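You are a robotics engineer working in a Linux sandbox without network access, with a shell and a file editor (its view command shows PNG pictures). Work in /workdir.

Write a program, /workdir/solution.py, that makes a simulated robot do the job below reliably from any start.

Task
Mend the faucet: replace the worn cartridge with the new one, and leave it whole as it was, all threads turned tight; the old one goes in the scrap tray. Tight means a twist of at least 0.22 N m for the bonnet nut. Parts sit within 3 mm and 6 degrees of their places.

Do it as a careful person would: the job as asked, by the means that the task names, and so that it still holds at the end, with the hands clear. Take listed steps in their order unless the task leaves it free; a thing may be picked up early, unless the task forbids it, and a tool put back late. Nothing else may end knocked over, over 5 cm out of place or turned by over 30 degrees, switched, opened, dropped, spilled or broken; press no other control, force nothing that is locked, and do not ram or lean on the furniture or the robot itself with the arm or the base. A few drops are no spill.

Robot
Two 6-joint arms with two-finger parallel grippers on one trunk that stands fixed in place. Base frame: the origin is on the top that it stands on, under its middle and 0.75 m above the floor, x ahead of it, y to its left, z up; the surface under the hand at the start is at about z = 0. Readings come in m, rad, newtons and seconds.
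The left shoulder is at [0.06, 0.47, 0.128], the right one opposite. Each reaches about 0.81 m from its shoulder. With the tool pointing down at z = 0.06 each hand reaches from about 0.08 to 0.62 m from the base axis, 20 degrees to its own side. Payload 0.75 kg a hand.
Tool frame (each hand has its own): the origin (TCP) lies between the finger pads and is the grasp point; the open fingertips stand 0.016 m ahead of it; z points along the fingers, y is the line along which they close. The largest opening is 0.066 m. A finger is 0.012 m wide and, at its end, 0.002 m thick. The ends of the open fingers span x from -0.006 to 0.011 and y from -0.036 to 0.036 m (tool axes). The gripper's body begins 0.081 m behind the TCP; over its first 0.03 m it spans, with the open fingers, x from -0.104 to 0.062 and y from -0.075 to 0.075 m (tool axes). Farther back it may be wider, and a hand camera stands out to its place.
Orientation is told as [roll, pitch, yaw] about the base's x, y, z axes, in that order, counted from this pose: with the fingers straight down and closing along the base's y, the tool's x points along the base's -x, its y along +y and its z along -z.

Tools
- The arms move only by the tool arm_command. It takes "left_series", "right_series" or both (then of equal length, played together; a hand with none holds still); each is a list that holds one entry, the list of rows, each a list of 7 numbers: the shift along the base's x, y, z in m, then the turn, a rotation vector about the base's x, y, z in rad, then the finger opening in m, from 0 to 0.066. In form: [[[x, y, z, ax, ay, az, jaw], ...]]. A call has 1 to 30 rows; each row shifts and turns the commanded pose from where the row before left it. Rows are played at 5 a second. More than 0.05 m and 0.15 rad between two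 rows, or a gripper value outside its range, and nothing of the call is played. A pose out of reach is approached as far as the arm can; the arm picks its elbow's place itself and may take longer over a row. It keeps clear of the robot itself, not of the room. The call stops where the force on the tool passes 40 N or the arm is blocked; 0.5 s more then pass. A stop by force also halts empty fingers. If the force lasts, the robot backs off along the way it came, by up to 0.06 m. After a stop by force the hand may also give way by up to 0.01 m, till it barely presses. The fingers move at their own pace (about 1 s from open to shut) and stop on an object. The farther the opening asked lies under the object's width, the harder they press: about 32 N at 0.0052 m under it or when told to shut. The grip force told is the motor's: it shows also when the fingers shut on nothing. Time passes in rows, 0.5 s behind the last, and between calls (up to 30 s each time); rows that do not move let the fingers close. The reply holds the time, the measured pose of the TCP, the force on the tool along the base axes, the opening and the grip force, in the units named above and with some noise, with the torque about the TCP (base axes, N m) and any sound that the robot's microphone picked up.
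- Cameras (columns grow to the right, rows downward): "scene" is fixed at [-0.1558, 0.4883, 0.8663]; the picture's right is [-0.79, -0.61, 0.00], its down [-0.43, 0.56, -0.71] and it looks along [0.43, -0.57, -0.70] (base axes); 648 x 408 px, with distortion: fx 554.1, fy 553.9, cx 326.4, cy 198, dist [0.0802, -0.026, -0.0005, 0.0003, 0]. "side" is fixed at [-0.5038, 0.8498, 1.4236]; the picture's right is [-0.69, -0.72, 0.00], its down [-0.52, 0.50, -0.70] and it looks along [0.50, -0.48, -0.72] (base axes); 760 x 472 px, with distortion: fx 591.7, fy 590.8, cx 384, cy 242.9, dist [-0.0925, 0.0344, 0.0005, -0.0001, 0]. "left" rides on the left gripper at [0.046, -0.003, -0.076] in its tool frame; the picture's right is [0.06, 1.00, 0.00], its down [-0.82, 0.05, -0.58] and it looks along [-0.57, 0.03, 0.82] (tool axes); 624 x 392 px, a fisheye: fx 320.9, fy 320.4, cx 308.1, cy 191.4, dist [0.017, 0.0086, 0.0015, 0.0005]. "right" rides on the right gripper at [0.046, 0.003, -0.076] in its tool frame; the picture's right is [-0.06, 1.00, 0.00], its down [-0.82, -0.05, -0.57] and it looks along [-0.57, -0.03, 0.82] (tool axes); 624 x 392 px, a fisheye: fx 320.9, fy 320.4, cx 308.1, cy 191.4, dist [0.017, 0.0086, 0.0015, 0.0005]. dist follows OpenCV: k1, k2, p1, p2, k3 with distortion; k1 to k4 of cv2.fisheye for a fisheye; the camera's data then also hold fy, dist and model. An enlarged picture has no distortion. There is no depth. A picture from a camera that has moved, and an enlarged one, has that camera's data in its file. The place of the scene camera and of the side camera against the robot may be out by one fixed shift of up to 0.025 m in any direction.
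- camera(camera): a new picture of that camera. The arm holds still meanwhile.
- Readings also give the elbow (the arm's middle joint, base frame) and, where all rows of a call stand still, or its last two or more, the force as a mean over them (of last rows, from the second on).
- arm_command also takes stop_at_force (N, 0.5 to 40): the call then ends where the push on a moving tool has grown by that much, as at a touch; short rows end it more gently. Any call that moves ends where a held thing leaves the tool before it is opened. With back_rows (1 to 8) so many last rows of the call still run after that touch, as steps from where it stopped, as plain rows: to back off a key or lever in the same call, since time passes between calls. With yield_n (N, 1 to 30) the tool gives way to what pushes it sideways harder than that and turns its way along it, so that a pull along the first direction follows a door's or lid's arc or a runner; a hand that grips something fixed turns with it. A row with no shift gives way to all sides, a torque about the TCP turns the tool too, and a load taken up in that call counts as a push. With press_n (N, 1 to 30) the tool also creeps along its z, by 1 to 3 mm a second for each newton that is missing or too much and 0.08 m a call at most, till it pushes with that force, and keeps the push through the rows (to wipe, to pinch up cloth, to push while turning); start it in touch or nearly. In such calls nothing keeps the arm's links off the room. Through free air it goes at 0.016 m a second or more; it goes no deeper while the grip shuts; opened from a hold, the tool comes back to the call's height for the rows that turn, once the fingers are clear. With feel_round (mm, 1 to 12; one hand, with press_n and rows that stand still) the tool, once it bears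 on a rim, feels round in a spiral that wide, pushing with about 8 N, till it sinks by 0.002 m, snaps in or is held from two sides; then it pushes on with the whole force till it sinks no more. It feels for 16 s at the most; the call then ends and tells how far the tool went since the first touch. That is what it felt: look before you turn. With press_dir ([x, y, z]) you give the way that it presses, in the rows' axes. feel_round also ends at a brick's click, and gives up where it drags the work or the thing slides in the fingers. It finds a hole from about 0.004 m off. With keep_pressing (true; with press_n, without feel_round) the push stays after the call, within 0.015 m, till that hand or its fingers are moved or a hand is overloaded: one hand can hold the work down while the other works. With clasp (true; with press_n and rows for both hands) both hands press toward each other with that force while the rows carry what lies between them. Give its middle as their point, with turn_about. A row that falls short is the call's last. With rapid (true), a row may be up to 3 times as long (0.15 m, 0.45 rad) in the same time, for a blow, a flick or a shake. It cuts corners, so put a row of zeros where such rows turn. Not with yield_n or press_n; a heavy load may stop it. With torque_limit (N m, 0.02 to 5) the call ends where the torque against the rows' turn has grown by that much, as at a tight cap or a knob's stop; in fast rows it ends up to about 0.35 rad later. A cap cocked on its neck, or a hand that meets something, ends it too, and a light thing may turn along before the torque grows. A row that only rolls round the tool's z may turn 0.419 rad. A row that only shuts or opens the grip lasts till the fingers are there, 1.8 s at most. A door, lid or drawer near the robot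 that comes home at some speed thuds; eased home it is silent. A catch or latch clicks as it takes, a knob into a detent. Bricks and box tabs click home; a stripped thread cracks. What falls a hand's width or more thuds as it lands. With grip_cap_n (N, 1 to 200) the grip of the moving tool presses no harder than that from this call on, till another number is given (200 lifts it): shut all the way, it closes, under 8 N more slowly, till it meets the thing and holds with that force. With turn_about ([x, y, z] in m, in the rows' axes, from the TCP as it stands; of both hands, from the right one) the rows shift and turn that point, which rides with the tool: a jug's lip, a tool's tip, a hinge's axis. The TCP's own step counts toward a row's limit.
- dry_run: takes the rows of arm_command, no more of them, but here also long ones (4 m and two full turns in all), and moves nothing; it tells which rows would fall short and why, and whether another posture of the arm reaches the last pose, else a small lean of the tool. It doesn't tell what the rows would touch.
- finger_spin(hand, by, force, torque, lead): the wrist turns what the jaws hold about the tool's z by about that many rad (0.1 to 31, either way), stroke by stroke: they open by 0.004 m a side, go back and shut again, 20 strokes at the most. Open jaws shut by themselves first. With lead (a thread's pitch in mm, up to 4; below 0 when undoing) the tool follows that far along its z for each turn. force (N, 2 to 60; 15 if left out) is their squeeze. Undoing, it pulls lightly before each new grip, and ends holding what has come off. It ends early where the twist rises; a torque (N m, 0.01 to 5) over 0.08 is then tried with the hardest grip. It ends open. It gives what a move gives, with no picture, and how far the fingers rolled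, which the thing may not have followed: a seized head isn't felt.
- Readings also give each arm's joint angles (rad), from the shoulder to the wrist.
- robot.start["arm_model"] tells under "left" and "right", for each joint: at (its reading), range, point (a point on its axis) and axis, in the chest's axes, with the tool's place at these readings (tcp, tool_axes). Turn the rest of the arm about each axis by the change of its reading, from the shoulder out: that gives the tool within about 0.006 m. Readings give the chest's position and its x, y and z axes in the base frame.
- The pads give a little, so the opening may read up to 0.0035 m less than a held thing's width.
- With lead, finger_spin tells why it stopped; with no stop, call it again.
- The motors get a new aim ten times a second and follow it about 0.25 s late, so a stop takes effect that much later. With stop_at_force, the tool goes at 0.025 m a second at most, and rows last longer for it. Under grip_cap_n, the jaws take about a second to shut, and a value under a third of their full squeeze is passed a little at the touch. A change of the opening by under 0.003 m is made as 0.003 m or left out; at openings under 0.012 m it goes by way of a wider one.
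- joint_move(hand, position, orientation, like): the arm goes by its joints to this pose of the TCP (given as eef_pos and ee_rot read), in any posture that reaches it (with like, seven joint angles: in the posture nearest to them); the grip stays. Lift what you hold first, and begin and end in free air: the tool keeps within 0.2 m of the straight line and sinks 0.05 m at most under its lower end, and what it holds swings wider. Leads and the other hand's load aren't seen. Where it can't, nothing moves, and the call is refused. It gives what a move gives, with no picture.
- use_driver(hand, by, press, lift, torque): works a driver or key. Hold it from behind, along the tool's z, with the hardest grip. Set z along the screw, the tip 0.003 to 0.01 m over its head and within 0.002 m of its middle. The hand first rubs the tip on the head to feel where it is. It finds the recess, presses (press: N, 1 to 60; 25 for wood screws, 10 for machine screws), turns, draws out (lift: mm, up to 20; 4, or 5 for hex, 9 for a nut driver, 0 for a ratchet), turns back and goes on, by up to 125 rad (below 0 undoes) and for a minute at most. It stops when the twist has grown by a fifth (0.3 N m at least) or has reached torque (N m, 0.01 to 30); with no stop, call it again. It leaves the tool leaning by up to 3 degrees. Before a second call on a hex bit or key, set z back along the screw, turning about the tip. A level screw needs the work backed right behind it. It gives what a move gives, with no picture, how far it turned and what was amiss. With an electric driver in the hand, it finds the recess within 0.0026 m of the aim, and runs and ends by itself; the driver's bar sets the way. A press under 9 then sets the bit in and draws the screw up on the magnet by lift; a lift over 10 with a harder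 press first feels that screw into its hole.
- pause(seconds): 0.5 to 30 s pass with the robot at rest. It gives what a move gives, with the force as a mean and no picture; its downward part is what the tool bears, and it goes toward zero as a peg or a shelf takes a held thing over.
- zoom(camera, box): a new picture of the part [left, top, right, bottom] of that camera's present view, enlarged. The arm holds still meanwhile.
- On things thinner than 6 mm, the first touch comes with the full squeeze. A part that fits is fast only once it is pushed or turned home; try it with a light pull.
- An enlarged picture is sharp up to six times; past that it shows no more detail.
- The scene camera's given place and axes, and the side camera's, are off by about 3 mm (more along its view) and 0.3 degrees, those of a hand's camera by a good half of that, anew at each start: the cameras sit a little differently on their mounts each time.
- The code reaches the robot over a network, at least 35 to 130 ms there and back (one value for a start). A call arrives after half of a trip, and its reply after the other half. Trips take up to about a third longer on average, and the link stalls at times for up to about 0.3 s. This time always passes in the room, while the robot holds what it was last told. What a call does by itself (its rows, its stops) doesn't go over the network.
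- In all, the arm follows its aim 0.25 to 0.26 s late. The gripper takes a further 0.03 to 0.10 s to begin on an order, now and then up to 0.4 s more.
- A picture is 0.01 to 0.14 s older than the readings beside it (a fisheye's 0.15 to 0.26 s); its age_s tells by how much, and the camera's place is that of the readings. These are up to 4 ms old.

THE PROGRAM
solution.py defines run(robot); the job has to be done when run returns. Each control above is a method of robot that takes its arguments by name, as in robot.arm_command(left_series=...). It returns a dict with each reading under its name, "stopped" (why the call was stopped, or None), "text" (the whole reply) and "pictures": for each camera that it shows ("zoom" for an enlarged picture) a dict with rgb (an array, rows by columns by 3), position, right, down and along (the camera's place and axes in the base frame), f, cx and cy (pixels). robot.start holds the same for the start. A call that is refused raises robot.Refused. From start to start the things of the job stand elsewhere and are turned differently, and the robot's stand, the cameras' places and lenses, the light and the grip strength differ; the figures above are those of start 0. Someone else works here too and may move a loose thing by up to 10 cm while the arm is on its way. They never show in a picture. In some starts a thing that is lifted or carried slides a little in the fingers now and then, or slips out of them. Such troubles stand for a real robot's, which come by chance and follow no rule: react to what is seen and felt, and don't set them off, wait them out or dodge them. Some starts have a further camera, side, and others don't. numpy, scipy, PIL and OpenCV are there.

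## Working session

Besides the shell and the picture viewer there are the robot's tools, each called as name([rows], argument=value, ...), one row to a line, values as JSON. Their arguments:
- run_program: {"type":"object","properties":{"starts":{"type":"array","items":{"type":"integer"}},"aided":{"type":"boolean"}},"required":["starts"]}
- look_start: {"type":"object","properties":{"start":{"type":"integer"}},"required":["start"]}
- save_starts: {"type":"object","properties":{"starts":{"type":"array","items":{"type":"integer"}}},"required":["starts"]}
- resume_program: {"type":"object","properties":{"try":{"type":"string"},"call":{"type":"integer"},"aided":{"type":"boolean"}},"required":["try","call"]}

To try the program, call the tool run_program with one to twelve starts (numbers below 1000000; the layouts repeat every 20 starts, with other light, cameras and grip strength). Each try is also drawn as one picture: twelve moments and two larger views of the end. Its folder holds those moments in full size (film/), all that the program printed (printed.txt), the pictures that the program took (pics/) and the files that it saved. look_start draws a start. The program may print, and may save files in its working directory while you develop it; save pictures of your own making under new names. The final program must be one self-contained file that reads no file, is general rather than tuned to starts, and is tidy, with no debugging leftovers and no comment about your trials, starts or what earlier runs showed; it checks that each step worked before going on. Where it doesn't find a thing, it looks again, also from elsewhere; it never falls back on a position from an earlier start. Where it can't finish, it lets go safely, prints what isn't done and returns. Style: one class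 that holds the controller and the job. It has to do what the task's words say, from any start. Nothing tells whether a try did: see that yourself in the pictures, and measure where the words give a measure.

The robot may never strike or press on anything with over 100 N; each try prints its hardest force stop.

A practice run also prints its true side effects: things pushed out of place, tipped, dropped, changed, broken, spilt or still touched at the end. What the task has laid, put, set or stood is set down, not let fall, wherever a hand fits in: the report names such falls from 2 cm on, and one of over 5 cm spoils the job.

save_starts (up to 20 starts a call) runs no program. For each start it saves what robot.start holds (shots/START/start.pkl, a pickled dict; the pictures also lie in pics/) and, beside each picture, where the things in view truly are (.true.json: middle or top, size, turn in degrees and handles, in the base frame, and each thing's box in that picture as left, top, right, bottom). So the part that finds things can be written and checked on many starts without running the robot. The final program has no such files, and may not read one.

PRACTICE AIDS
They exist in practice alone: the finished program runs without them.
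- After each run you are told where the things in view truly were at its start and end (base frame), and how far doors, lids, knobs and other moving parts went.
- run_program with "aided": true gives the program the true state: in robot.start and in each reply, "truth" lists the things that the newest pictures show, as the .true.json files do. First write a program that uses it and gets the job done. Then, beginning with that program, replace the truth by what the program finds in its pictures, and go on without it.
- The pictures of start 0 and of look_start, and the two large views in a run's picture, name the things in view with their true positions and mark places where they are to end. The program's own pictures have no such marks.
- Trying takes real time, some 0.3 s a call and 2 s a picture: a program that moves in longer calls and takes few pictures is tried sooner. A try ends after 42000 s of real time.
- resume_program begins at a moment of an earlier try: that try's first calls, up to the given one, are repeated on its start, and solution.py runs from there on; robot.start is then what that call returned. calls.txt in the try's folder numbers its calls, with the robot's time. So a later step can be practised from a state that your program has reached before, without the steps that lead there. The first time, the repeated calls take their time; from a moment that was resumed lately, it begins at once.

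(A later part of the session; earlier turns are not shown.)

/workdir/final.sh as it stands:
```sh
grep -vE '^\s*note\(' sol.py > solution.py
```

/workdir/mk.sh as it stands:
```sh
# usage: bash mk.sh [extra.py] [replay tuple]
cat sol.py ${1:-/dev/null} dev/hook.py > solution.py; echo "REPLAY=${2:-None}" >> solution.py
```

```bash
cd /workdir; sed -n 900,1410p sol.py
```

```text
        yaw = next(yaw for yaw in (0.0, 0.6, -0.6, np.pi)
                   if abs(self.wrist(hand, *self.hand_for(hand, place, yaw))) < 2.6)
        goal, axes = self.hand_for(hand, place, yaw)
        self.travel(hand, goal + 0.04 * UP, axes)
        self.look(hand)
        goal, axes = self.hand_for(hand, place, yaw)
        self.descend(hand, goal - 0.006 * UP, axes)
        here, axes = self.pose(hand)
        rest = here + axes @ self.held[hand][1]
        note("set", (rest * 1000).round(1))
        if rest[2] > place[2] + 0.009:
            self.stale = True
            raise RuntimeError(f"something is in the way of the {name}")
        self.places[name] = np.r_[rest[:2], place[2]], heading(axes @ self.held[hand][2])
        self.let_go(hand)
        self.find(hand, name, axes)

    def lay_down(self, hand):
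        """Lowers the held part onto a free place, however it lies in the fingers, and lets go."""
        spot = self.parking_spot(hand, self.held[hand][0])
        axes = facing(self.bearing(hand, spot)[0])
        self.travel(hand, spot + 0.11 * UP, axes)
        self.descend(hand, spot + 0.01 * UP, axes)
        self.let_go(hand)

    def pull_off(self, hand, twist=0.0):
        """Draws the held part straight up, twisting it to and fro if it has seals; False if it stays fast."""
        name, start = self.held[hand][0], self.pose(hand)[0]
        for step in range(28):
            turn = twist * (-1) ** step * (0.5 if step == 0 else 1)
            self.play(hand, 0.004 * UP, turn * UP, int(abs(turn) / 0.14) + 1)
            rise = self.pose(hand)[0][2] - start[2]
            if rise > (0.012 if not twist else 0.033 if self.force(hand) > -9 else 0.045):
                break
        axes = self.pose(hand)[1]
        if self.force(hand) < -13:
            self.descend(hand, start, axes)
            del self.held[hand]
            return False
        self.fitted.remove(name)
        while rise < PARTS[name]["clear"]:
            rise += 0.012
            self.steer(hand, start + rise * UP, axes, 0.012)
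        return True

    def put_on(self, hand):
        """Lowers the held part onto the faucet, feels for its seat and pushes it home."""
        name = self.held[hand][0]
        part = PARTS[name]
        self.slack[name], self.snapped = THREAD * (name == "nut"), False
        self.find(hand, "faucet", self.hand_for(hand, *self.places["faucet"])[1])
        place, yaw = self.places["faucet"]
        goal, axes = self.hand_for(hand, place + self.seat(name) * UP, yaw)
        self.move(hand, np.r_[goal[:2], TRANSIT - 0.005], axes)
        self.descend(hand, goal, axes)
        for _ in range(3):
            note("left", ((self.pose(hand)[0] - goal) * 1000).round(1))
            if self.pose(hand)[0][2] - goal[2] < part["guided"]:
                break
            self.play(hand, rest=2, press_n=8, feel_round=4, press_dir=[0.0, 0.0, -1.0])
            goal[:2] = self.pose(hand)[0][:2]
            self.descend(hand, goal, axes)
        else:
            raise RuntimeError(f"the {name} did not find its seat")
        bears = False
        for step in range(30):
            left, force = self.pose(hand)[0][2] - goal[2], self.force(hand)
            bears |= force > 9
            if force > part["push"] or left < (-0.004 if bears else -0.01):
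                break
            self.play(hand, -0.002 * UP, 0.25 * (-1) ** step * UP * (force > 19 and left > 0.003), 2)
        if not bears:
            raise RuntimeError(f"there is no seat under the {name}")
        note("home", ((self.pose(hand)[0] - goal) * 1000).round(1))
        self.fitted.append(name)
        del self.places[name], self.held[hand]

    def press_lever(self, hand):
        """Presses on the lever's cap with shut fingers until it snaps onto the stem."""
        axes = self.hand_axes(hand, "faucet")
        cap = self.places["faucet"][0] + (PARTS["lever"]["seat"] + 0.0275 + 0.016) * UP
        self.jaw[hand] = 0.0
        self.move(hand, cap + 0.025 * UP, axes, rest=4)
        self.descend(hand, cap - 0.008 * UP, axes)
        for _ in range(25):
            if self.snapped or self.force(hand) > 34:
                break
            self.steer(hand, cap - 0.02 * UP, axes, 0.002)
        note("pressed", ((self.pose(hand)[0] - cap) * 1000).round(1), self.force(hand), self.snapped)
        self.relieve(hand)
        self.steer(hand, cap + 0.03 * UP, axes, 0.015)
        self.grip(hand, OPEN)

    def regrip_nut(self, hand, wrist):
        """Opens, winds the wrist to this angle and takes a new, centred hold on the nut."""
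        self.relieve(hand)
        self.grip(hand, OPEN)
        self.roll(hand, wrist - self.wrist(hand), 0.006)
        self.measure("faucet", self.look(hand), 0.005)
        place, yaw = self.places["faucet"]
        return self.close_on(hand, "nut", place + self.seat("nut") * UP, yaw, facing(heading(self.pose(hand)[1])))

    def turn_nut(self, hand, angle, **options):
        """Turns the gripped nut and follows its thread."""
        before = self.wrist(hand)
        stopped = self.roll(hand, angle, min(angle, 0) * PITCH / (2 * np.pi), **options)
        self.slack["nut"] = np.clip(self.slack["nut"] + (self.wrist(hand) - before) * PITCH / (2 * np.pi), 0, THREAD)
        return stopped

    def unscrew(self, hand):
        """Turns the nut off its thread, a stroke more than it should need, and lifts it."""
        needed = 5 * (self.slack["nut"] < THREAD - PITCH)
        for stroke in range(9):
            if stroke >= needed:
                self.held[hand] = self.regrip_nut(hand, 0.0)
                if self.pull_off(hand):
                    return
            self.regrip_nut(hand, -2.4)
            self.turn_nut(hand, 4.8)
        raise RuntimeError("the nut does not come off")

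    def tighten(self, hand):
        """Runs the nut down its thread, slowly near the end, and draws it tight in small steps."""
        drag = 0.08
        for _ in range(9):
            self.regrip_nut(hand, 2.4)
            self.play(hand, -0.002 * UP)
            while self.wrist(hand) > -1.6:
                room, loose = self.wrist(hand) + 2.1, self.slack["nut"] * 2 * np.pi / PITCH - 0.6
                angle, pace = (min(room, loose), 0.14) if loose > 0.5 else (min(room, 1.15), 0.04)
                if not self.turn_nut(hand, -angle, pace=pace, torque_limit=0.15):
                    drag = np.clip(self.now[hand + "_wrist_torque"][2], 0.05, 0.15)
                    continue
                for step in range(24):
                    self.roll(hand, -0.025, rest=2)
                    twist = self.now[hand + "_wrist_torque"][2] - drag
                    if twist > 0.35 or step == 23 and twist > 0.27:
                        print(f"The nut is tight at {twist:.2f} N m.")
                        self.slack["nut"] = 0.0
                        return
                    if step > 11 and twist < 0.1:
                        break
        raise RuntimeError("the nut does not get tight")

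    # ---- parts that went astray ----

    def forget(self, name):
        self.places[name], self.stale = None, True
        self.fitted = [part for part in self.fitted if part != name]

    def lose(self, name, how):
        self.forget(name)
        raise RuntimeError(f"the {name} {how}")

    def seek(self, name):
        """The pose of a lost part: on the faucet, or where the table looks different than at the start."""
        views = self.views if name == "new cartridge" else list(map(self.news, self.first_views, self.views))
        marks = [self.colour(view, "blue") for view in views]
        if name != "new cartridge":
            marks = [view["changed"] * (1 - np.max([blue, self.colour(view, "red"), self.colour(view, "table")], 0))
                     for view, blue in zip(views, marks)]
        others = [known[0] for other, known in self.places.items() if known and other in PARTS]
        on_table = cv2.dilate(self.room["tall"], np.ones((25, 25))) > 0.02
        spots = [spot for spot in self.patches(self.plan_view(views, marks, 0.02) * on_table, 0.025)
                 if all(np.linalg.norm(spot - other) > 0.04 for other in others)][:2]
        faucet, yaw = self.places["faucet"]
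        board = {"boxes": BODY["boxes"][:1]}
        spots += [spot + 0.0235 * UP for spot in spots if gap(board, (spot - faucet)[None] @ rot(yaw * UP)) < 0.02]
        seats = [faucet + (PARTS[name]["seat"] + rise) * UP for rise in (0.002, 0.012, 0.026)]
        fits = []
        for pictures, group, clutter in ((views, spots, 0.0), (self.views, seats, 0.07)):
            for spot in group:
                *pose, score = self.locate(name, self.best_views(PARTS[name], pictures, spot), spot)
                fits.append((*pose, score - clutter))
        place, turn, score = max(fits, key=lambda fit: fit[2])
        if score < FAINT_FIT:
            self.overlook(name)
        return place, turn

    def crowding(self, name, tcps, axes):
        """For each pose of the hand, a penalty for coming close to anything but this part."""
        points = tcps[:, None] + gripper(PARTS[name])[1] @ axes.transpose(0, 2, 1)
        clear = np.minimum(gap(MAST, points), points[..., 2].min(1) + 0.005)
        for other, (place, yaw) in filter(lambda item: item[1] and item[0] != name, self.places.items()):
            clear = np.minimum(clear, gap(self.shape(other), (points - place) @ rot(yaw * UP)))
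        cells = ((points - TABLE[0, 0]) / CELL).astype(np.float32)
        return penalty(clear) + 10 * (self.sample(self.room["tall"], cells[..., 1::-1]) == 0).mean(1)

    @staticmethod
    def routes(name, owner):
        """Per hand and grip: the cost of getting the part upright into the owner's hand, and the next grip."""
        shape, points = gripper(PARTS[name])
        placed = (points - WAIST_AHEAD * UP) @ GRIPS.transpose(0, 2, 1)
        clear = gap({"boxes": PARTS[name].get("boxes", [])}, placed + PARTS[name]["waist"] * UP) + 0.002
        handle = penalty(clear) + 50 * (clear < 0)
        rows = [penalty(gap(shape, placed @ grip + WAIST_AHEAD * UP)).reshape(12, 24) for grip in GRIPS[::24]]
        passing = 3 + np.array([np.roll(row, yaw, 1).ravel() for row in rows for yaw in range(24)])
        done = np.select([GRIPS[:, 2, 2] < -0.99, GRIPS[:, 2, 2] < -0.8], [0, 2], np.inf)
        cost = {owner: done + handle, OTHER[owner]: np.full(len(GRIPS), np.inf)}
        for hand in (OTHER[owner], owner) * 2:
            cost[hand] = handle + np.minimum((passing + cost[OTHER[hand]]).min(1), done if hand == owner else np.inf)
        return cost, {hand: (passing + cost[OTHER[hand]]).argmin(1) for hand in SIDE}

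    @staticmethod
    def grip_pose(name, place, turn, grip):
        axes = turn @ grip
        return place + PARTS[name]["waist"] * turn[:, 2] - WAIST_AHEAD * axes[..., 2], axes

    def can_go(self, hand, above, goal, axes):
        """Whether the arm gets to a goal from above it, within its range and clear of the robot's body."""
        if any(self.posture(hand, place, axes) is None for place in (goal, above)):
            return False
        here, turn = self.pose(hand)
        swing = (self.wrist(hand, above, axes) - self.wrist(hand)) * UP
        rows = [[0, 0, 0, *swing], [*(above - here), *rotvec(axes @ (rot(swing) @ turn).T)], [*(goal - above), 0, 0, 0]]
        series = [[*map(float, row), OPEN] for row in rows]
        return "fall short" not in self.robot.dry_run(**{hand + "_series": [series]})["text"]

    def first_grip(self, name, place, turn, cost):
        """The hand and grip that lift a lying part best, untried ones first, and the place above it to start from."""
        tcps, axes = self.grip_pose(name, place, turn, GRIPS)
        lean = np.arccos(-axes[:, 2, 2].clip(-1, 1))
        own = self.crowding(name, tcps, axes) + (lean / 0.5) ** 2
        usable = np.flatnonzero((lean < 0.9) & (own < 20))
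        total = {hand: own + cost[hand] for hand in SIDE}
        for hand, tried in self.tried_grips:
            total[hand] += 6 * ((axes * tried).sum((1, 2)) > 2.6)
        for _, hand, index in sorted((total[hand][i], hand, i) for hand in SIDE for i in usable):
            above = tcps[index] - 0.06 * axes[index, :, 2]
            above[2] = max(above[2], TRANSIT)
            if self.can_go(hand, above, tcps[index], axes[index]):
                note("grip", hand, divmod(int(index), 24), round(_, 1), round(own[index], 1), round(np.degrees(lean[index])))
                return hand, GRIPS[index], above
        self.lose(name, "lies out of reach")

    def look_along(self, hand, name, place, turn, grip):
        """Looks at a part from the line on which the fingers will close in; fits it as it is and end over end."""
        goal, axes = self.grip_pose(name, place, turn, grip)
        self.move(hand, goal - 0.06 * axes[:, 2], axes, rest=2)
        view, fits = self.look(hand), []
        for way in (turn, turn * [1, -1, -1]):
            origin = place + (turn - way)[:, 2] * PARTS[name]["waist"]
            poses = [(origin + rise * axes[:, 2], way) for rise in (-0.005, 0, 0.005)]
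            fits.append(self.settle(name, [view], poses, lattice(0.012, 0.002) @ axes.T, 3, 0.04)[0])
        note("along", (axes.T @ (fits[0][0] - place) * 1000).round(1), np.degrees(rotvec(axes.T @ fits[0][1] @ turn.T @ axes)).round(1), round(fits[0][2], 2), round(fits[1][2], 2), fits[0][0])
        return view, *fits

    def seize(self, hand, name, place, turn, grip):
        """Moves in along the fingers and grips a part at its waist."""
        goal, axes = self.grip_pose(name, place, turn, grip)
        width = self.grip(hand, 0.0) if self.approach(hand, goal, axes, -axes[:, 2]) else 0.0
        note("seize", width)
        if abs(width + 0.001 - 2 * PARTS[name]["solids"][0][0]) > 0.003:
            self.grip(hand, OPEN)
            self.move(hand, goal - 0.06 * axes[:, 2], axes, speed=0.01)
            return False
        here, axes = self.pose(hand)
        offset = axes.T @ (place - here) * [1, 0, 1] + [0, 1, 0] * (axes.T @ (place - goal))
        self.held[hand] = name, offset, axes.T @ turn
        return True

    def pick_up(self, name, place, turn, cost):
        """Lifts a part however it lies, once a close look agrees with the pose that the grip was chosen for."""
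        views = self.best_views(PARTS[name], self.views, place)[:2]
        for least in (GOOD_FIT, FAINT_FIT, 0.7 * FAINT_FIT):
            for hand in SIDE:
                self.stand_aside(hand)
            hand, grip, above = self.first_grip(name, place, turn, cost)
            self.tried_grips.append((hand, turn @ grip))
            self.travel(hand, above, turn @ grip)
            view, (*near, score), flipped = self.look_along(hand, name, place, turn, grip)
            near[0][2] = max(near[0][2], -(hull({"solids": PARTS[name]["solids"]}) @ near[1][2]).min())
            if score > max(least, flipped[2] - 0.02) and self.seize(hand, name, *near, grip):
                self.tried_grips.clear()
                here, axes = self.pose(hand)
                self.move(hand, here + 0.02 * UP, axes, speed=0.005)
                self.move(hand, above, axes, speed=0.015)
                return self.look(hand)
            self.move(hand, above, turn @ grip)
            views += [view, view]
            rest = (place + hull(PARTS[name]) @ turn.T)[:, 2].min()
            place, turn, _ = self.locate(name, views, np.r_[(place + PARTS[name]["waist"] * turn[:, 2])[:2], rest])
        self.lose(name, "could not be gripped")

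    def meeting(self, giver, grip):
        """The giver's pose at which both hands reach the held part most easily."""
        name, offset, inner = self.held[giver]
        waist, second = offset + PARTS[name]["waist"] * inner[:, 2], inner @ grip
        level = Rotation.align_vectors([[0, -SIDE[giver], 0]], [unit(UP - second[:, 2])])[0].as_matrix()
        options = []
        for spin in np.arange(0, 6.2, 0.26):
            axes = rot([0, spin, 0]) @ level
            postures = [self.posture(giver, MEETING - axes @ waist, axes)]
            postures += [self.posture(OTHER[giver], MEETING - back * axes @ second[:, 2], axes @ second)
                         for back in (0.01, 0.12)]
            if all(angles is not None for angles in postures):
                strain = sum(angles[3] ** 2 + angles[5] ** 2 for angles in postures[:2])
                options.append((axes[2, 2] + (axes @ second)[2, 2] + 0.05 * strain, MEETING - axes @ waist, axes))
        if not options:
            raise RuntimeError(f"the hands cannot meet on the {name}")
        return min(options, key=lambda option: option[0])[1:]

    def hand_over(self, giver, grip):
        """Passes the held part to the other hand, which takes it with this grip."""
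        taker, (name, offset, inner) = OTHER[giver], self.held[giver]
        self.stand_aside(taker)
        self.swing(giver, np.array([0.26, 0.16 * SIDE[giver], 0.28]), facing(0))
        self.swing(giver, *self.meeting(giver, grip))
        here, axes = self.pose(giver)
        place, turn = here + axes @ offset, axes @ inner
        goal, second = self.grip_pose(name, place, turn, grip)
        self.swing(taker, goal - 0.1 * second[:, 2], second)
        *near, score = self.look_along(taker, name, place, turn, grip)[1]
        taken = self.seize(taker, name, *(near if score > GOOD_FIT else (place, turn)), grip)
        if taken:
            del self.held[giver]
            self.grip(giver, OPEN)
        free = giver if taken else taker
        here, axes = self.pose(free)
        self.move(free, here - 0.09 * axes[:, 2], axes, speed=0.01)
        self.swing(free, np.array([0.26, 0.3 * SIDE[free], 0.28]), facing(0))
        self.swing(OTHER[free], np.array([0.26, -0.16 * SIDE[free], 0.28]), facing(0))
        self.look(OTHER[free])

    def recover(self, name):
        """Finds a lost part, rights it by passing it between the hands, and puts it away."""
        owner = self.owner(name)
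        cost, following = self.routes(name, owner)
        if not self.held:
            place, turn = self.seek(name)
            waist = place + PARTS[name]["waist"] * turn[:, 2]
            if name == "worn cartridge" and self.in_tray(waist):
                self.places[name] = waist, 0.0
                return
            if self.on_seat(name, place, turn):
                self.fitted.append(name)
                self.slack[name] = max(place[2] - PARTS[name]["seat"], 0.0)
                del self.places[name]
                return self.remove(name)
            self.pick_up(name, place, turn, cost)
        for passes in range(5):
            (hand, (_, _, inner)), = self.held.items()
            if hand == owner and inner[2, 2] < -0.75:
                return self.put_away(hand)
            if passes < 4:
                self.hand_over(hand, GRIPS[following[hand][np.einsum("nij,ji->n", GRIPS, inner).argmax()]])
        self.lay_down(hand)
        self.lose(name, "could not be righted")

    # ---- the job ----

    def owner(self, name):
        """The hand that works a part: each cartridge by the side of its tray, the rest by the side of the faucet."""
        nearer = "left" if self.places["faucet"][0][1] > 0 else "right"
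        return {"worn cartridge": "right", "new cartridge": "left"}.get(name, nearer)

    def prepare(self, name):
        """The hand for a part and the lean that it needs; the other hand stands aside."""
        hand = self.owner(name)
        if self.pose(OTHER[hand])[0][1] * SIDE[hand] > -0.45:
            self.stand_aside(OTHER[hand])
        return hand, self.least_lean(hand, self.places["faucet"][0]) if "cartridge" in name else 0.0

    def in_tray(self, point):
        place, yaw = self.places["scrap tray"]
        return (abs((point - place) @ rot(yaw * UP)) < [0.042, 0.052, 0.04]).all()

    def put_away(self, hand):
        name = self.held[hand][0]
        if name == "worn cartridge":
            self.find(hand, "scrap tray", self.hand_for(hand, *self.places["scrap tray"])[1])
            self.set_down(hand, self.places["scrap tray"][0] + TRAY_FLOOR * UP)
        else:
            self.set_down(hand, self.parking_spot(hand, name))

    def remove(self, name):
        """Takes a part off the faucet and puts it away."""
        hand, lean = self.prepare(name)
        if name in self.fitted:
            hold = self.take(hand, name, lean)
            if name == "nut":
                self.unscrew(hand)
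            else:
                self.held[hand] = hold
                if not self.pull_off(hand, 0.5 * ("cartridge" in name)):
                    raise RuntimeError(f"the {name} does not come off")
        if not self.places.get(name, True):
            self.recover(name)
        elif hand in self.held:
            self.put_away(hand)
        if name == "worn cartridge":
            self.find(hand, "scrap tray", self.hand_axes(hand, "scrap tray"))
            if not self.in_tray(self.places[name][0]):
                self.lose(name, "is not in the scrap tray")

    def handy(self, hand, name, lean):
        """Whether the hand has the room and the reach for its usual grip on a standing part."""
        tcp, axes = self.places[name][0] + PARTS[name]["grip"] * UP, self.hand_axes(hand, name, lean)
        return (self.crowding(name, tcp[None], axes[None])[0] < penalty(0.0)
                and self.posture(hand, np.r_[tcp[:2], TRANSIT - 0.02], axes) is not None)

    def sits(self, hand, name, lean=0.0):
        """Whether a fitted part is down on its seat and points the right way."""
        view = self.find(hand, "faucet", self.hand_axes(hand, "faucet", lean))
        place, yaw = self.places["faucet"]
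        seat, free = place + PARTS[name]["seat"] * UP, [0.001, 0.001, 0.004, 0, 0, 0.1 * (name == "lever")]
        found, axes, score = max((self.refine(PARTS[name], [view], seat + rise * UP, rot(yaw * UP), free)
                                  for rise in (0, 0.007)), key=lambda fit: fit[2])
        note("seated", name, ((found - seat) * 1000).round(1), round(np.degrees(wrap(heading(axes) - yaw)), 1), round(score, 2))
        high = found[2] - seat[2] > 0.003 + PARTS[name].get("sink", 0.001)
        self.slack[name] = (found[2] - seat[2]) * high
        return score > GOOD_FIT and not high and abs(wrap(heading(axes) - yaw)) < np.radians(4)

    def fit(self, name):
        """Puts a part on the faucet and checks that it sits."""
        hand, lean = self.prepare(name)
        if name not in self.fitted:
            if not self.places[name]:
                self.recover(name)
                hand, lean = self.prepare(name)
            elif hand not in self.held and not self.handy(hand, name, lean):
                self.lose(name, "stands where the hand cannot take it")
            if hand not in self.held:
                self.held[hand] = self.take(hand, name, lean)
                here, axes = self.pose(hand)
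                self.move(hand, here + 0.03 * UP, axes, speed=0.01)
            self.put_on(hand)
        elif name == "nut":
            self.take(hand, name)
        if name == "nut":
            self.tighten(hand)
        if self.jaw[hand] < OPEN:
            self.let_go(hand)
        sits = self.sits(hand, name, lean)
        if name == "lever" and not self.snapped:
            self.press_lever(hand)
            sits = self.sits(hand, name) and self.snapped
        if not sits and self.refitted.count(name) < 2:
            self.refitted.append(name)
            self.remove(name)
            raise RuntimeError(f"the {name} did not sit right")
        if not sits:
            print(f"Not done: the {name} does not seem to sit right.")

    def back_off(self):
        """Frees both hands from what they touch and raises them."""
        for hand in SIDE:
            if hand not in self.held and self.jaw[hand] < OPEN:
                self.let_go(hand)
            here, axes = self.pose(hand)
            for _ in range(12):
                if self.pose(hand)[0][2] > TRANSIT - 0.015:
                    break
                self.steer(hand, np.r_[here[:2], TRANSIT], axes, 0.02)
        for hand in sorted(SIDE, key=lambda hand: hand in self.held):
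            here, axes = self.pose(hand)
            if here[2] > MEETING[2] - 0.03 and axes[2, 2] > -0.85:
                self.move(hand, here - 0.08 * axes[:, 2], axes, speed=0.01)
                self.swing(hand, np.array([0.26, 0.3 * SIDE[hand], 0.28]), facing(0))

    def explore(self, _):
        """Takes the first survey, and learns the arms and the bench from it."""
        self.height_error = dict.fromkeys(SIDE, 0.0)
        views = self.survey()
        if self.study(views) < 60:
            self.overlook("table's pattern")
        self.gauge(views)
        self.take_stock(views)
        note(self.height_error)
        self.first_views, self.stale = views, False

    def retire(self, _):
        """Lays down what the hands still hold and takes them clear."""
        self.back_off()
        for hand in list(self.held):
            self.lay_down(hand)
        for hand in SIDE:
            self.stand_aside(hand)

    def attempt(self, step, name):
        """Works at a step; after a trouble, frees the hands, surveys anew if things have moved, and tries again."""
        for count in range(7):
            try:
                if count:
                    self.back_off()
                if count in (2, 5) and name in PARTS and not self.held:
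                    self.forget(name)
                if self.stale and step in (self.remove, self.fit):
                    self.take_stock(self.survey())
                    self.stale = False
                step(name)
                return True
            except Exception as trouble:
                print(f"Trouble: {trouble}.")
                note("TROUBLE", trouble, "" if isinstance(trouble, RuntimeError) else _tb.format_exc())
        return False

    def work(self):
        steps = [(self.explore, "bench")]
        steps += [(self.remove, name) for name in ("lever", "dome", "nut", "worn cartridge")]
        steps += [(self.fit, name) for name in ("new cartridge", "nut", "dome", "lever")]
        while steps and self.attempt(*steps[0]):
            del steps[0]
        if steps:
            print("Not done:", ", ".join(f"{step.__name__} the {name}" for step, name in steps))
        if not self.attempt(self.retire, "hands"):
            print("Not done: take the hands clear")


def run(robot):
    Mender(robot).work()
```

```bash
cd /workdir; bash final.sh; python3 -c "import solution"; grep -c note solution.py; awk 'length>120' solution.py
```

```text
0
```

run_program(starts=[110,111,112,113,114,115])

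```text
start 110: the program ran to its end; ended at 798 s after 604 calls; force stops 0; side effects: none; picture: runs/042_start110/film.png
truly, at the start (base frame, m): spare faucet middle [0.286, -0.027, 0.05], turned -64.0 degrees; new cartridge middle [0.292, 0.212, 0.042], turned -15.0 degrees; trim dome middle [0.313, -0.015, 0.105], turned -64.0 degrees; mixer lever middle [0.289, -0.026, 0.144], turned -64.0 degrees; scrap tray top [0.323, -0.268, 0.004], turned -59.0 degrees; scrap tray middle [0.323, -0.268, 0.013], turned -59.0 degrees; faucet leaflet middle [0.529, -0.014, 0.133], turned -90.0 degrees; parts tray middle [0.291, 0.247, 0.005], turned -89.0 degrees
truly, at the end (base frame, m): spare faucet middle [0.286, -0.029, 0.05], turned -65.0 degrees; new cartridge middle [0.313, -0.016, 0.104], turned -30.0 degrees; trim dome middle [0.314, -0.016, 0.105], turned -65.0 degrees; bonnet nut middle [0.313, -0.016, 0.102], turned -150.0 degrees; mixer lever middle [0.289, -0.027, 0.144], turned -66.0 degrees; worn cartridge middle [0.324, -0.269, 0.042], turned -85.0 degrees; scrap tray top [0.323, -0.268, 0.004], turned -59.0 degrees; orange t-shirt middle [0.386, 0.503, 0.036], its own corners (two of the hem, then the upper outer ends) [[0.39, 0.424, 0.005], [0.382, 0.496, 0.005], [0.484, 0.552, 0.005], [0.309, 0.448, 0.005]], the middle of its top edge [0.409, 0.587, 0.009], 21% lying open; washing tub middle [0.395, 0.5, 0.035], turned -90.0 degrees; scrap tray middle [0.323, -0.268, 0.013], turned -59.0 degrees; parts tray middle [0.291, 0.247, 0.005], turned -89.0 degrees
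The nut is tight at 0.36 N m.

start 111: the program ran to its end; ended at 840 s after 609 calls; force stops 0; side effects: none; picture: runs/042_start111/film.png
truly, at the start (base frame, m): spare faucet middle [0.258, -0.059, 0.05], turned -98.0 degrees; new cartridge middle [0.27, 0.187, 0.042], turned 10.0 degrees; trim dome middle [0.287, -0.063, 0.105], turned -98.0 degrees; mixer lever middle [0.261, -0.06, 0.144], turned -98.0 degrees; scrap tray top [0.3, -0.291, 0.004], turned -95.0 degrees; scrap tray middle [0.3, -0.291, 0.013], turned -95.0 degrees; parts tray middle [0.284, 0.195, 0.005], turned -98.0 degrees; faucet leaflet middle [0.532, -0.063, 0.133], turned -96.0 degrees
truly, at the end (base frame, m): spare faucet middle [0.261, -0.065, 0.05], turned -102.0 degrees; new cartridge middle [0.29, -0.071, 0.104], turned -7.0 degrees; trim dome middle [0.29, -0.072, 0.105], turned -106.0 degrees; bonnet nut middle [0.29, -0.071, 0.102], turned 178.0 degrees; mixer lever middle [0.264, -0.066, 0.144], turned -101.0 degrees; worn cartridge middle [0.298, -0.289, 0.042], turned -122.0 degrees; scrap tray top [0.3, -0.291, 0.004], turned -95.0 degrees; orange t-shirt middle [0.386, 0.453, 0.036], its own corners (two of the hem, then the upper outer ends) [[0.39, 0.374, 0.005], [0.382, 0.446, 0.005], [0.484, 0.502, 0.005], [0.309, 0.398, 0.005]], the middle of its top edge [0.409, 0.537, 0.009], 21% lying open; washing tub middle [0.395, 0.45, 0.035], turned -90.0 degrees; scrap tray middle [0.3, -0.291, 0.013], turned -95.0 degrees; parts tray middle [0.284, 0.195, 0.005], turned -98.0 degrees
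The nut is tight at 0.36 N m.

start 112: the program ran to its end; ended at 821 s after 617 calls; force stops 0; side effects: none; picture: runs/042_start112/film.png
truly, at the start (base frame, m): spare faucet middle [0.295, -0.011, 0.05], turned -105.0 degrees; new cartridge middle [0.394, 0.206, 0.042], turned -26.0 degrees; trim dome middle [0.323, -0.019, 0.105], turned -105.0 degrees; mixer lever middle [0.298, -0.012, 0.144], turned -105.0 degrees; scrap tray top [0.402, -0.23, 0.004], turned -91.0 degrees; scrap tray middle [0.402, -0.23, 0.013], turned -91.0 degrees; parts tray middle [0.36, 0.247, 0.005], turned -80.0 degrees; faucet leaflet middle [0.579, -0.062, 0.133], turned -91.0 degrees
truly, at the end (base frame, m): spare faucet middle [0.297, -0.017, 0.05], turned -108.0 degrees; new cartridge middle [0.325, -0.026, 0.104], turned -50.0 degrees; trim dome middle [0.324, -0.025, 0.105], turned -107.0 degrees; bonnet nut middle [0.325, -0.026, 0.102], turned 137.0 degrees; mixer lever middle [0.3, -0.017, 0.144], turned -108.0 degrees; worn cartridge middle [0.4, -0.229, 0.042], turned -134.0 degrees; scrap tray top [0.402, -0.23, 0.004], turned -91.0 degrees; orange t-shirt middle [0.436, 0.503, 0.036], its own corners (two of the hem, then the upper outer ends) [[0.44, 0.424, 0.005], [0.432, 0.496, 0.005], [0.534, 0.552, 0.005], [0.359, 0.448, 0.005]], the middle of its top edge [0.459, 0.587, 0.009], 21% lying open; washing tub middle [0.445, 0.5, 0.035], turned -90.0 degrees; parts tray middle [0.36, 0.247, 0.005], turned -80.0 degrees; scrap tray middle [0.402, -0.23, 0.013], turned -91.0 degrees
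The nut is tight at 0.39 N m.

start 113: the program ran to its end; ended at 785 s after 601 calls; force stops 0; side effects: none; picture: runs/042_start113/film.png
truly, at the start (base frame, m): spare faucet middle [0.258, 0.019, 0.05], turned -76.0 degrees; new cartridge middle [0.249, 0.211, 0.042], turned 27.0 degrees; trim dome middle [0.287, 0.027, 0.105], turned -76.0 degrees; mixer lever middle [0.261, 0.02, 0.144], turned -76.0 degrees; scrap tray top [0.25, -0.245, 0.004], turned -55.0 degrees; faucet leaflet middle [0.481, 0.028, 0.133], turned -93.0 degrees; parts tray middle [0.264, 0.251, 0.005], turned -92.0 degrees; scrap tray middle [0.25, -0.245, 0.013], turned -55.0 degrees; orange t-shirt middle [0.336, 0.503, 0.036], its own corners (two of the hem, then the upper outer ends) [[0.34, 0.424, 0.005], [0.332, 0.496, 0.005], [0.434, 0.552, 0.005], [0.259, 0.448, 0.005]], the middle of its top edge [0.359, 0.587, 0.009], 21% lying open; washing tub middle [0.345, 0.5, 0.035], turned -90.0 degrees
truly, at the end (base frame, m): spare faucet middle [0.262, 0.027, 0.05], turned -71.0 degrees; new cartridge middle [0.29, 0.037, 0.104], turned 19.0 degrees; trim dome middle [0.29, 0.036, 0.105], turned -74.0 degrees; mixer lever middle [0.265, 0.028, 0.144], turned -72.0 degrees; worn cartridge middle [0.248, -0.249, 0.042], turned -91.0 degrees; scrap tray top [0.25, -0.245, 0.004], turned -55.0 degrees; orange t-shirt middle [0.336, 0.503, 0.036], its own corners (two of the hem, then the upper outer ends) [[0.34, 0.424, 0.005], [0.332, 0.496, 0.005], [0.434, 0.552, 0.005], [0.259, 0.448, 0.005]], the middle of its top edge [0.359, 0.587, 0.009], 21% lying open; washing tub middle [0.345, 0.5, 0.035], turned -90.0 degrees; scrap tray middle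 [0.25, -0.245, 0.013], turned -55.0 degrees; parts tray middle [0.264, 0.251, 0.005], turned -92.0 degrees
The nut is tight at 0.41 N m.

start 114: the program ran to its end; ended at 844 s after 620 calls; force stops 0; side effects: none; picture: runs/042_start114/film.png
truly, at the start (base frame, m): spare faucet middle [0.286, 0.032, 0.05], turned -56.0 degrees; new cartridge middle [0.295, 0.221, 0.042], turned 80.0 degrees; trim dome middle [0.311, 0.048, 0.105], turned -56.0 degrees; mixer lever middle [0.289, 0.034, 0.144], turned -56.0 degrees; scrap tray top [0.339, -0.192, 0.004], turned -90.0 degrees; parts tray middle [0.278, 0.29, 0.005], turned -73.0 degrees; scrap tray middle [0.339, -0.192, 0.013], turned -90.0 degrees; faucet leaflet middle [0.525, 0.03, 0.133], turned -88.0 degrees
truly, at the end (base frame, m): spare faucet middle [0.287, 0.039, 0.05], turned -52.0 degrees; new cartridge middle [0.31, 0.057, 0.104], turned 68.0 degrees; trim dome middle [0.31, 0.057, 0.105], turned -54.0 degrees; mixer lever middle [0.29, 0.04, 0.144], turned -51.0 degrees; worn cartridge middle [0.336, -0.191, 0.042], turned -79.0 degrees; scrap tray top [0.339, -0.192, 0.004], turned -90.0 degrees; orange t-shirt middle [0.386, 0.553, 0.036], its own corners (two of the hem, then the upper outer ends) [[0.39, 0.474, 0.005], [0.382, 0.546, 0.005], [0.484, 0.602, 0.005], [0.309, 0.498, 0.005]], the middle of its top edge [0.409, 0.637, 0.009], 21% lying open; washing tub middle [0.395, 0.55, 0.035], turned -90.0 degrees; parts tray middle [0.278, 0.29, 0.005], turned -73.0 degrees; scrap tray middle [0.339, -0.192, 0.013], turned -90.0 degrees
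The nut is tight at 0.46 N m.

start 115: the program ran to its end; ended at 891 s after 672 calls; force stops 0; side effects: none; picture: runs/042_start115/film.png
truly, at the start (base frame, m): spare faucet middle [0.327, -0.041, 0.05], turned -109.0 degrees; new cartridge middle [0.349, 0.217, 0.042], turned 77.0 degrees; trim dome middle [0.355, -0.05, 0.105], turned -109.0 degrees; mixer lever middle [0.33, -0.042, 0.144], turned -109.0 degrees; scrap tray top [0.366, -0.295, 0.004], turned -95.0 degrees; scrap tray middle [0.366, -0.295, 0.013], turned -95.0 degrees; parts tray middle [0.36, 0.199, 0.005], turned -92.0 degrees; faucet leaflet middle [0.57, 0.018, 0.133], turned -88.0 degrees
truly, at the end (base frame, m): spare faucet middle [0.329, -0.047, 0.05], turned -112.0 degrees; new cartridge middle [0.357, -0.058, 0.104], turned 62.0 degrees; trim dome middle [0.356, -0.058, 0.105], turned -111.0 degrees; mixer lever middle [0.332, -0.048, 0.144], turned -112.0 degrees; worn cartridge middle [0.367, -0.297, 0.042], turned -138.0 degrees; scrap tray top [0.366, -0.295, 0.004], turned -95.0 degrees; orange t-shirt middle [0.436, 0.453, 0.036], its own corners (two of the hem, then the upper outer ends) [[0.44, 0.374, 0.005], [0.432, 0.446, 0.005], [0.534, 0.502, 0.005], [0.359, 0.398, 0.005]], the middle of its top edge [0.459, 0.537, 0.009], 21% lying open; washing tub middle [0.445, 0.45, 0.035], turned -90.0 degrees; scrap tray middle [0.366, -0.295, 0.013], turned -95.0 degrees; parts tray middle [0.36, 0.199, 0.005], turned -92.0 degrees
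Trouble: the new cartridge did not find its seat.
The nut is tight at 0.37 N m.
```

```bash
cd /workdir; cp sol.py dev/sol_v10_final_run042.py; cat runs/042_start115/printed.txt; ls runs/042_start115 runs/042_start115/film
```

```text
Trouble: the new cartridge did not find its seat.
The nut is tight at 0.37 N m.
runs/042_start115:
calls.txt
film
film.png
pics
printed.txt
solution.py

runs/042_start115/film:
00_0s.png
01_37s.png
02_61s.png
03_124s.png
04_154s.png
05_214s.png
06_267s.png
07_375s.png
08_477s.png
09_656s.png
10_770s.png
11_891s.png
```

View /workdir/runs/042_start115/film.png

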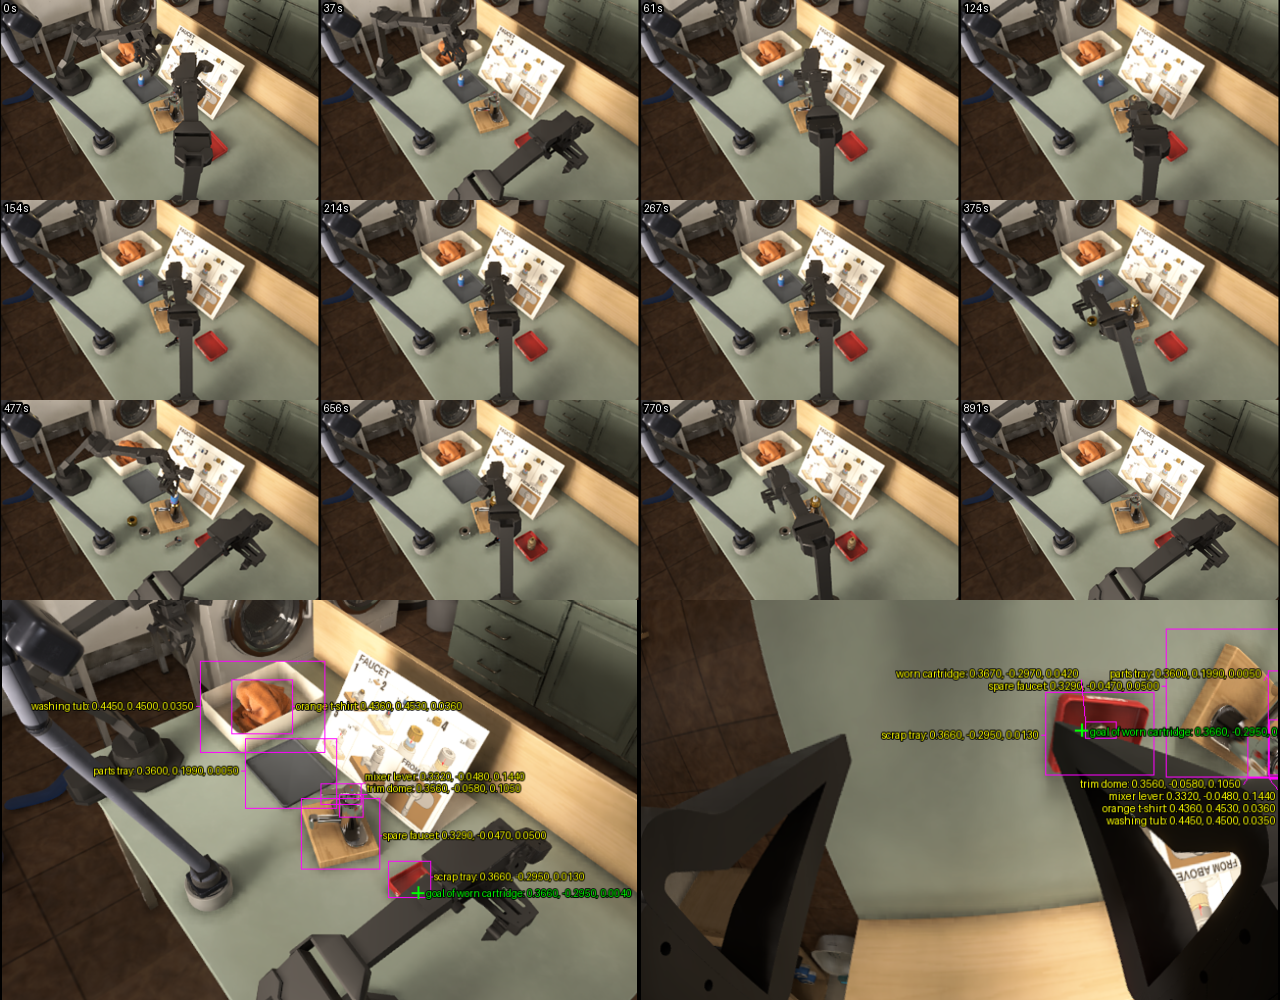

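View /workdir/runs/042_start113/film.png

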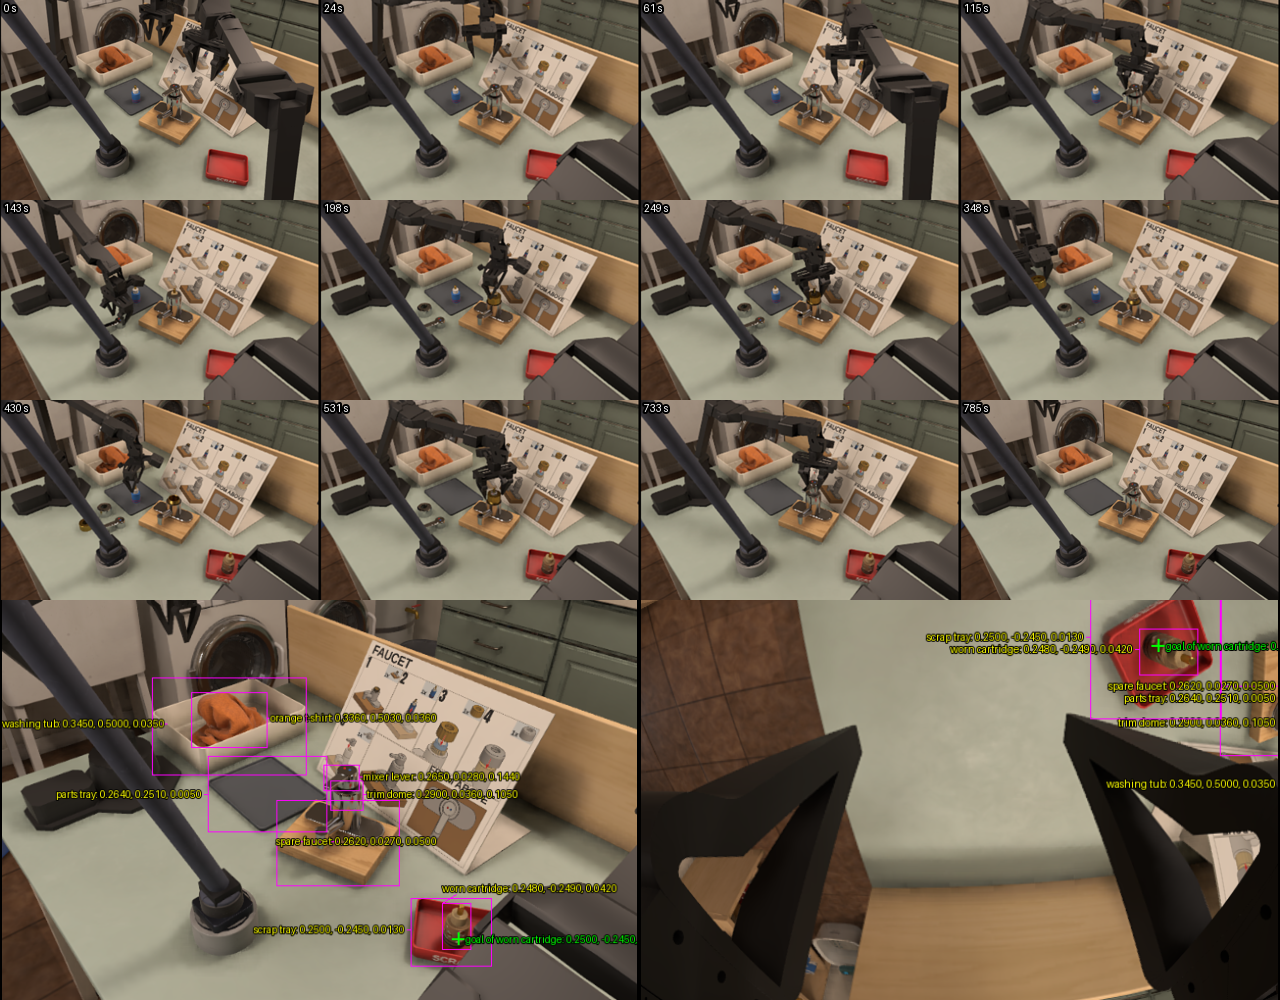

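```bash
cd /workdir; grep -n "feel_round" runs/042_start115/calls.txt | cut -c1-260; sed -n 1,3p runs/042_start115/calls.txt | cut -c1-300; ls runs/042_start115/pics | head -80; for s in 110 111 112 113 114; do echo $s $(grep -c feel_round runs/042_start$s/calls.txt); done
```

```text
1 3.8 s arm_command
2 6.6 s arm_command
3 9.0 s arm_command
000_left.json
000_left.png
000_right.json
000_right.png
000_scene.json
000_scene.png
000_side.json
000_side.png
005_left.json
005_left.png
007_left.json
007_left.png
010_left.json
010_left.png
012_left.json
012_left.png
014_left.json
014_left.png
017_left.json
017_left.png
020_left.json
020_left.png
022_left.json
022_left.png
025_left.json
025_left.png
027_left.json
027_left.png
029_left.json
029_left.png
035_right.json
035_right.png
037_right.json
037_right.png
039_right.json
039_right.png
042_right.json
042_right.png
044_right.json
044_right.png
047_right.json
047_right.png
049_right.json
049_right.png
052_right.json
052_right.png
054_right.json
054_right.png
056_right.json
056_right.png
059_right.json
059_right.png
065_right.json
065_right.png
084_right.json
084_right.png
104_right.json
104_right.png
107_right.json
107_right.png
136_right.json
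136_right.png
159_right.json
159_right.png
163_right.json
163_right.png
186_right.json
186_right.png
200_right.json
200_right.png
216_right.json
216_right.png
231_right.json
231_right.png
245_right.json
245_right.png
263_right.json
263_right.png
281_right.json
281_right.png
110 0
111 0
112 0
113 0
114 0
```

```bash
cd /workdir; ls runs/042_start115/pics | grep png | tail -n +40 | tr '\n' ' '; awk 'NR>=355 && NR<=470' runs/042_start115/calls.txt | awk '{printf "%s:%s:%s ", $1,$2,substr($4,1,3)}'; cat dev/hook.py | head -80
```

```text
281_right.png 304_right.png 307_right.png 328_right.png 331_right.png 355_right.png 357_right.png 361_left.png 376_left.png 407_left.png 461_left.png 465_right.png 483_right.png 511_right.png 524_right.png 540_right.png 555_right.png 568_right.png 598_right.png 602_right.png 617_right.png 649_right.png 652_right.png 666_right.png 695_right.png 721_right.png 355:506.4:arm 356:507.4:arm 357:508.4:arm 358:509.4:arm 359:510.3:arm 360:512.1:arm 361:513.7:arm 362:515.4:arm 363:516.9:arm 364:518.5:arm 365:519.7:arm 366:519.8:cam 367:521.0:arm 368:522.0:arm 369:523.0:arm 370:524.0:arm 371:525.0:arm 372:526.0:arm 373:527.0:arm 374:528.0:arm 375:529.1:arm 376:530.1:arm 377:531.1:arm 378:532.1:arm 379:533.0:arm 380:534.1:arm 381:535.0:arm 382:535.8:arm 383:536.5:arm 384:537.3:arm 385:538.3:arm 386:539.4:arm 387:540.4:arm 388:541.4:arm 389:542.4:arm 390:543.4:arm 391:544.4:arm 392:545.4:arm 393:546.4:arm 394:547.4:arm 395:548.4:arm 396:549.4:arm 397:550.4:arm 398:551.4:arm 399:552.4:arm 400:553.4:arm 401:554.2:arm 402:555.0:arm 403:555.8:arm 404:556.6:arm 405:557.4:arm 406:558.2:arm 407:559.0:arm 408:559.8:arm 409:560.6:arm 410:561.4:arm 411:562.8:arm 412:564.4:arm 413:565.8:arm 414:567.0:arm 415:568.1:arm 416:569.4:arm 417:570.5:arm 418:570.6:cam 419:574.9:arm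 420:579.1:arm 421:580.7:arm 422:580.8:cam 423:581.6:arm 424:582.6:arm 425:583.6:arm 426:584.6:arm 427:585.6:arm 428:586.6:arm 429:587.4:arm 430:588.2:arm 431:589.0:arm 432:589.8:arm 433:590.6:arm 434:591.4:arm 435:593.1:arm 436:594.5:arm 437:596.3:arm 438:598.9:arm 439:599.0:cam 440:600.3:arm 441:601.3:arm 442:602.3:arm 443:603.3:arm 444:604.3:arm 445:605.3:arm 446:606.4:arm 447:607.4:arm 448:608.4:arm 449:609.4:arm 450:610.4:arm 451:611.2:arm 452:612.0:arm 453:612.8:arm 454:613.6:arm 455:614.4:arm 456:615.2:arm 457:616.0:arm 458:616.8:arm 459:617.6:arm 460:618.6:arm 461:619.6:arm 462:620.5:arm 463:621.2:arm 464:622.5:arm 465:626.6:arm 466:626.7:cam 467:628.0:arm 468:629.0:arm 469:630.0:arm 470:630.8:arm 

import pickle as _pk, sys as _sys, io as _io, traceback as _tb, os as _os
np.set_printoptions(precision=4,suppress=True,linewidth=200)
class _Rob:
    def __init__(s,robot,replay=None):
        s._r=robot; s.Refused=robot.Refused; s.old=[]
        if replay:
            s.old=_pk.load(open(f'/workdir/runs/{replay[0]}/log.pkl','rb'))[:replay[1]+1]
        s.start=s.old[0][2] if s.old else robot.start; s.log=[('start',{},s.start)]; s.m=None
    def __getattr__(s,name):
        if name=='dry_run': return s._r.dry_run
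        def f(**k):
            i=len(s.log)
            if i<len(s.old):
                assert s.old[i][0]==name,f'replay differs at {i}: {s.old[i][0]} vs {name}'
                r=s.old[i][2]
            else: r=getattr(s._r,name)(**k)
            s.log.append((name,k,r))
            if name!='camera' and name!='zoom' and s.m is not None:
                h=k.get('hand') or ('left' if 'left_series' in k else 'right'); o=s.m.now; s.m.now=r
                p,R=s.m.pose(h); s.m.now=o; fr=_sys._getframe(1); st=[]
                while fr and len(st)<4 and fr.f_code.co_name not in('work','run'): st.append(fr.f_code.co_name); fr=fr.f_back
                x=[t for t in r['text'].split('\n') if not t.startswith(('left','right','chest','time','stops so'))]
                s.trace.append(f"{i} {h[0]} {'<'.join(st[1:])} p={(p*1000).round(1)} z={np.degrees(R[:2,2]).round(1)} yaw={np.degrees(np.arctan2(-R[0,1],R[1,1])):.1f} F={r[h+'_ft_force']} Tz={r[h+'_wrist_torque'][2]} o={r[h+'_opening']} {x or ''}")
            elif s.m is not None:
                s.trace.append(f"{i} cam {k['camera']} "+' '.join(f"|{t['name'].split()[-1] if 'cart' not in t['name'] else t['name'].split()[0]} {[round(c*1000) for c in t['centre']]} {t['yaw']:.0f} {t['tilt']}" for t in r.get('truth',[]) if 'centre' in t and t['name'] in('spare faucet','new cartridge','worn cartridge','trim dome','mixer lever','bonnet nut')))
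            return r
        return f
def note(*a): _R.trace.append('    # '+' '.join(str(x) for x in a))
def run(robot):
    global _R
    _R=r=_Rob(robot,REPLAY); r.trace=[]
    m=(Dev if 'Dev' in globals() else Mender)(r); r.m=m
    try: m.work()
    except BaseException:
        x=_tb.format_exc().split('\n'); r.trace.append('    # '+'\n'.join(x)); print(len(r.log),x[-2][:150])
    finally:
        _pk.dump(r.log,open('log.pkl','wb')); open('out.txt','w').write('\n'.join(r.trace)+'\n')
```

```bash
cd /workdir; bash mk.sh; cat dev/d6.py; cat dev/d8.py
```

```text
class End(BaseException): pass

class Dev(Mender):
    def drop(s,h):
        name=s.held[h][0]; s.done.add(name); u=s.rng.random(); p,R=s.pose(h)
        q=s.parking_spot(h,name); f=s.places['faucet'][0]
        if u<.3: q=q+(f-q)*s.rng.uniform(.3,.9); s.travel(h,np.r_[q[:2],.2],R)
        else:
            b=s.bearing(h,q)[0]; s.travel(h,np.r_[q[:2],.2],facing(b)); l=s.rng.uniform(.5,1.5)
            s.move(h,np.r_[q[:2],.16],facing(b,l))
        del s.held[h]; s.grip(h,PARTS[name]['width']+.004); s.grip(h,OPEN); note('DROP',name,round(u,2))
        s.move(h,np.r_[s.pose(h)[0][:2],.21],facing(heading(s.pose(h)[1]))); s.lose(name,'dropped')
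    def put_away(s,h):
        name=s.held[h][0]
        if name in s.done or name in('lever','new cartridge'): return super().put_away(h)
        s.drop(h)
    def put_on(s,h):
        if s.held[h][0]=='new cartridge':
            if 'new cartridge' not in s.done: s.drop(h)
        super().put_on(h)
    def fit(s,name):
        if name=='nut': raise End()
        super().fit(name)
    def work(s):
        s.done=set(); s.rng=np.random.default_rng(int(abs(s.now['right_eef_pos'][0]*1e4+s.now['left_joint angles'][3]*1e6)))
        super().work()
class End(BaseException): pass

class Dev(Mender):
    def drop(s,h):
        name=s.held[h][0]; s.done.add(name); u=s.rng.random(); p,R=s.pose(h)
        q=s.parking_spot(h,name); f=s.places['faucet'][0]
        if u<.3: q=q+(f-q)*s.rng.uniform(.3,.9); s.travel(h,np.r_[q[:2],.2],R)
        else:
            b=s.bearing(h,q)[0]; s.travel(h,np.r_[q[:2],.2],facing(b)); l=s.rng.uniform(.5,1.5)
            s.move(h,np.r_[q[:2],.16],facing(b,l))
        del s.held[h]; s.grip(h,PARTS[name]['width']+.004); s.grip(h,OPEN); note('DROP',name,round(u,2))
        s.move(h,np.r_[s.pose(h)[0][:2],.21],facing(heading(s.pose(h)[1]))); s.lose(name,'dropped')
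    def put_away(s,h):
        name=s.held[h][0]
        if name in s.done or name in('lever','new cartridge','dome','nut'): return super().put_away(h)
        s.drop(h)
    def put_on(s,h):
        if s.held[h][0]=='new cartridge':
            if 'new cartridge' not in s.done: s.drop(h)
        super().put_on(h)
    def fit(s,name):
        if name=='nut': raise End()
        super().fit(name)
    def work(s):
        s.done=set(); s.rng=np.random.default_rng(int(abs(s.now['right_eef_pos'][0]*1e4+s.now['left_joint angles'][3]*1e6)))
        super().work()
```

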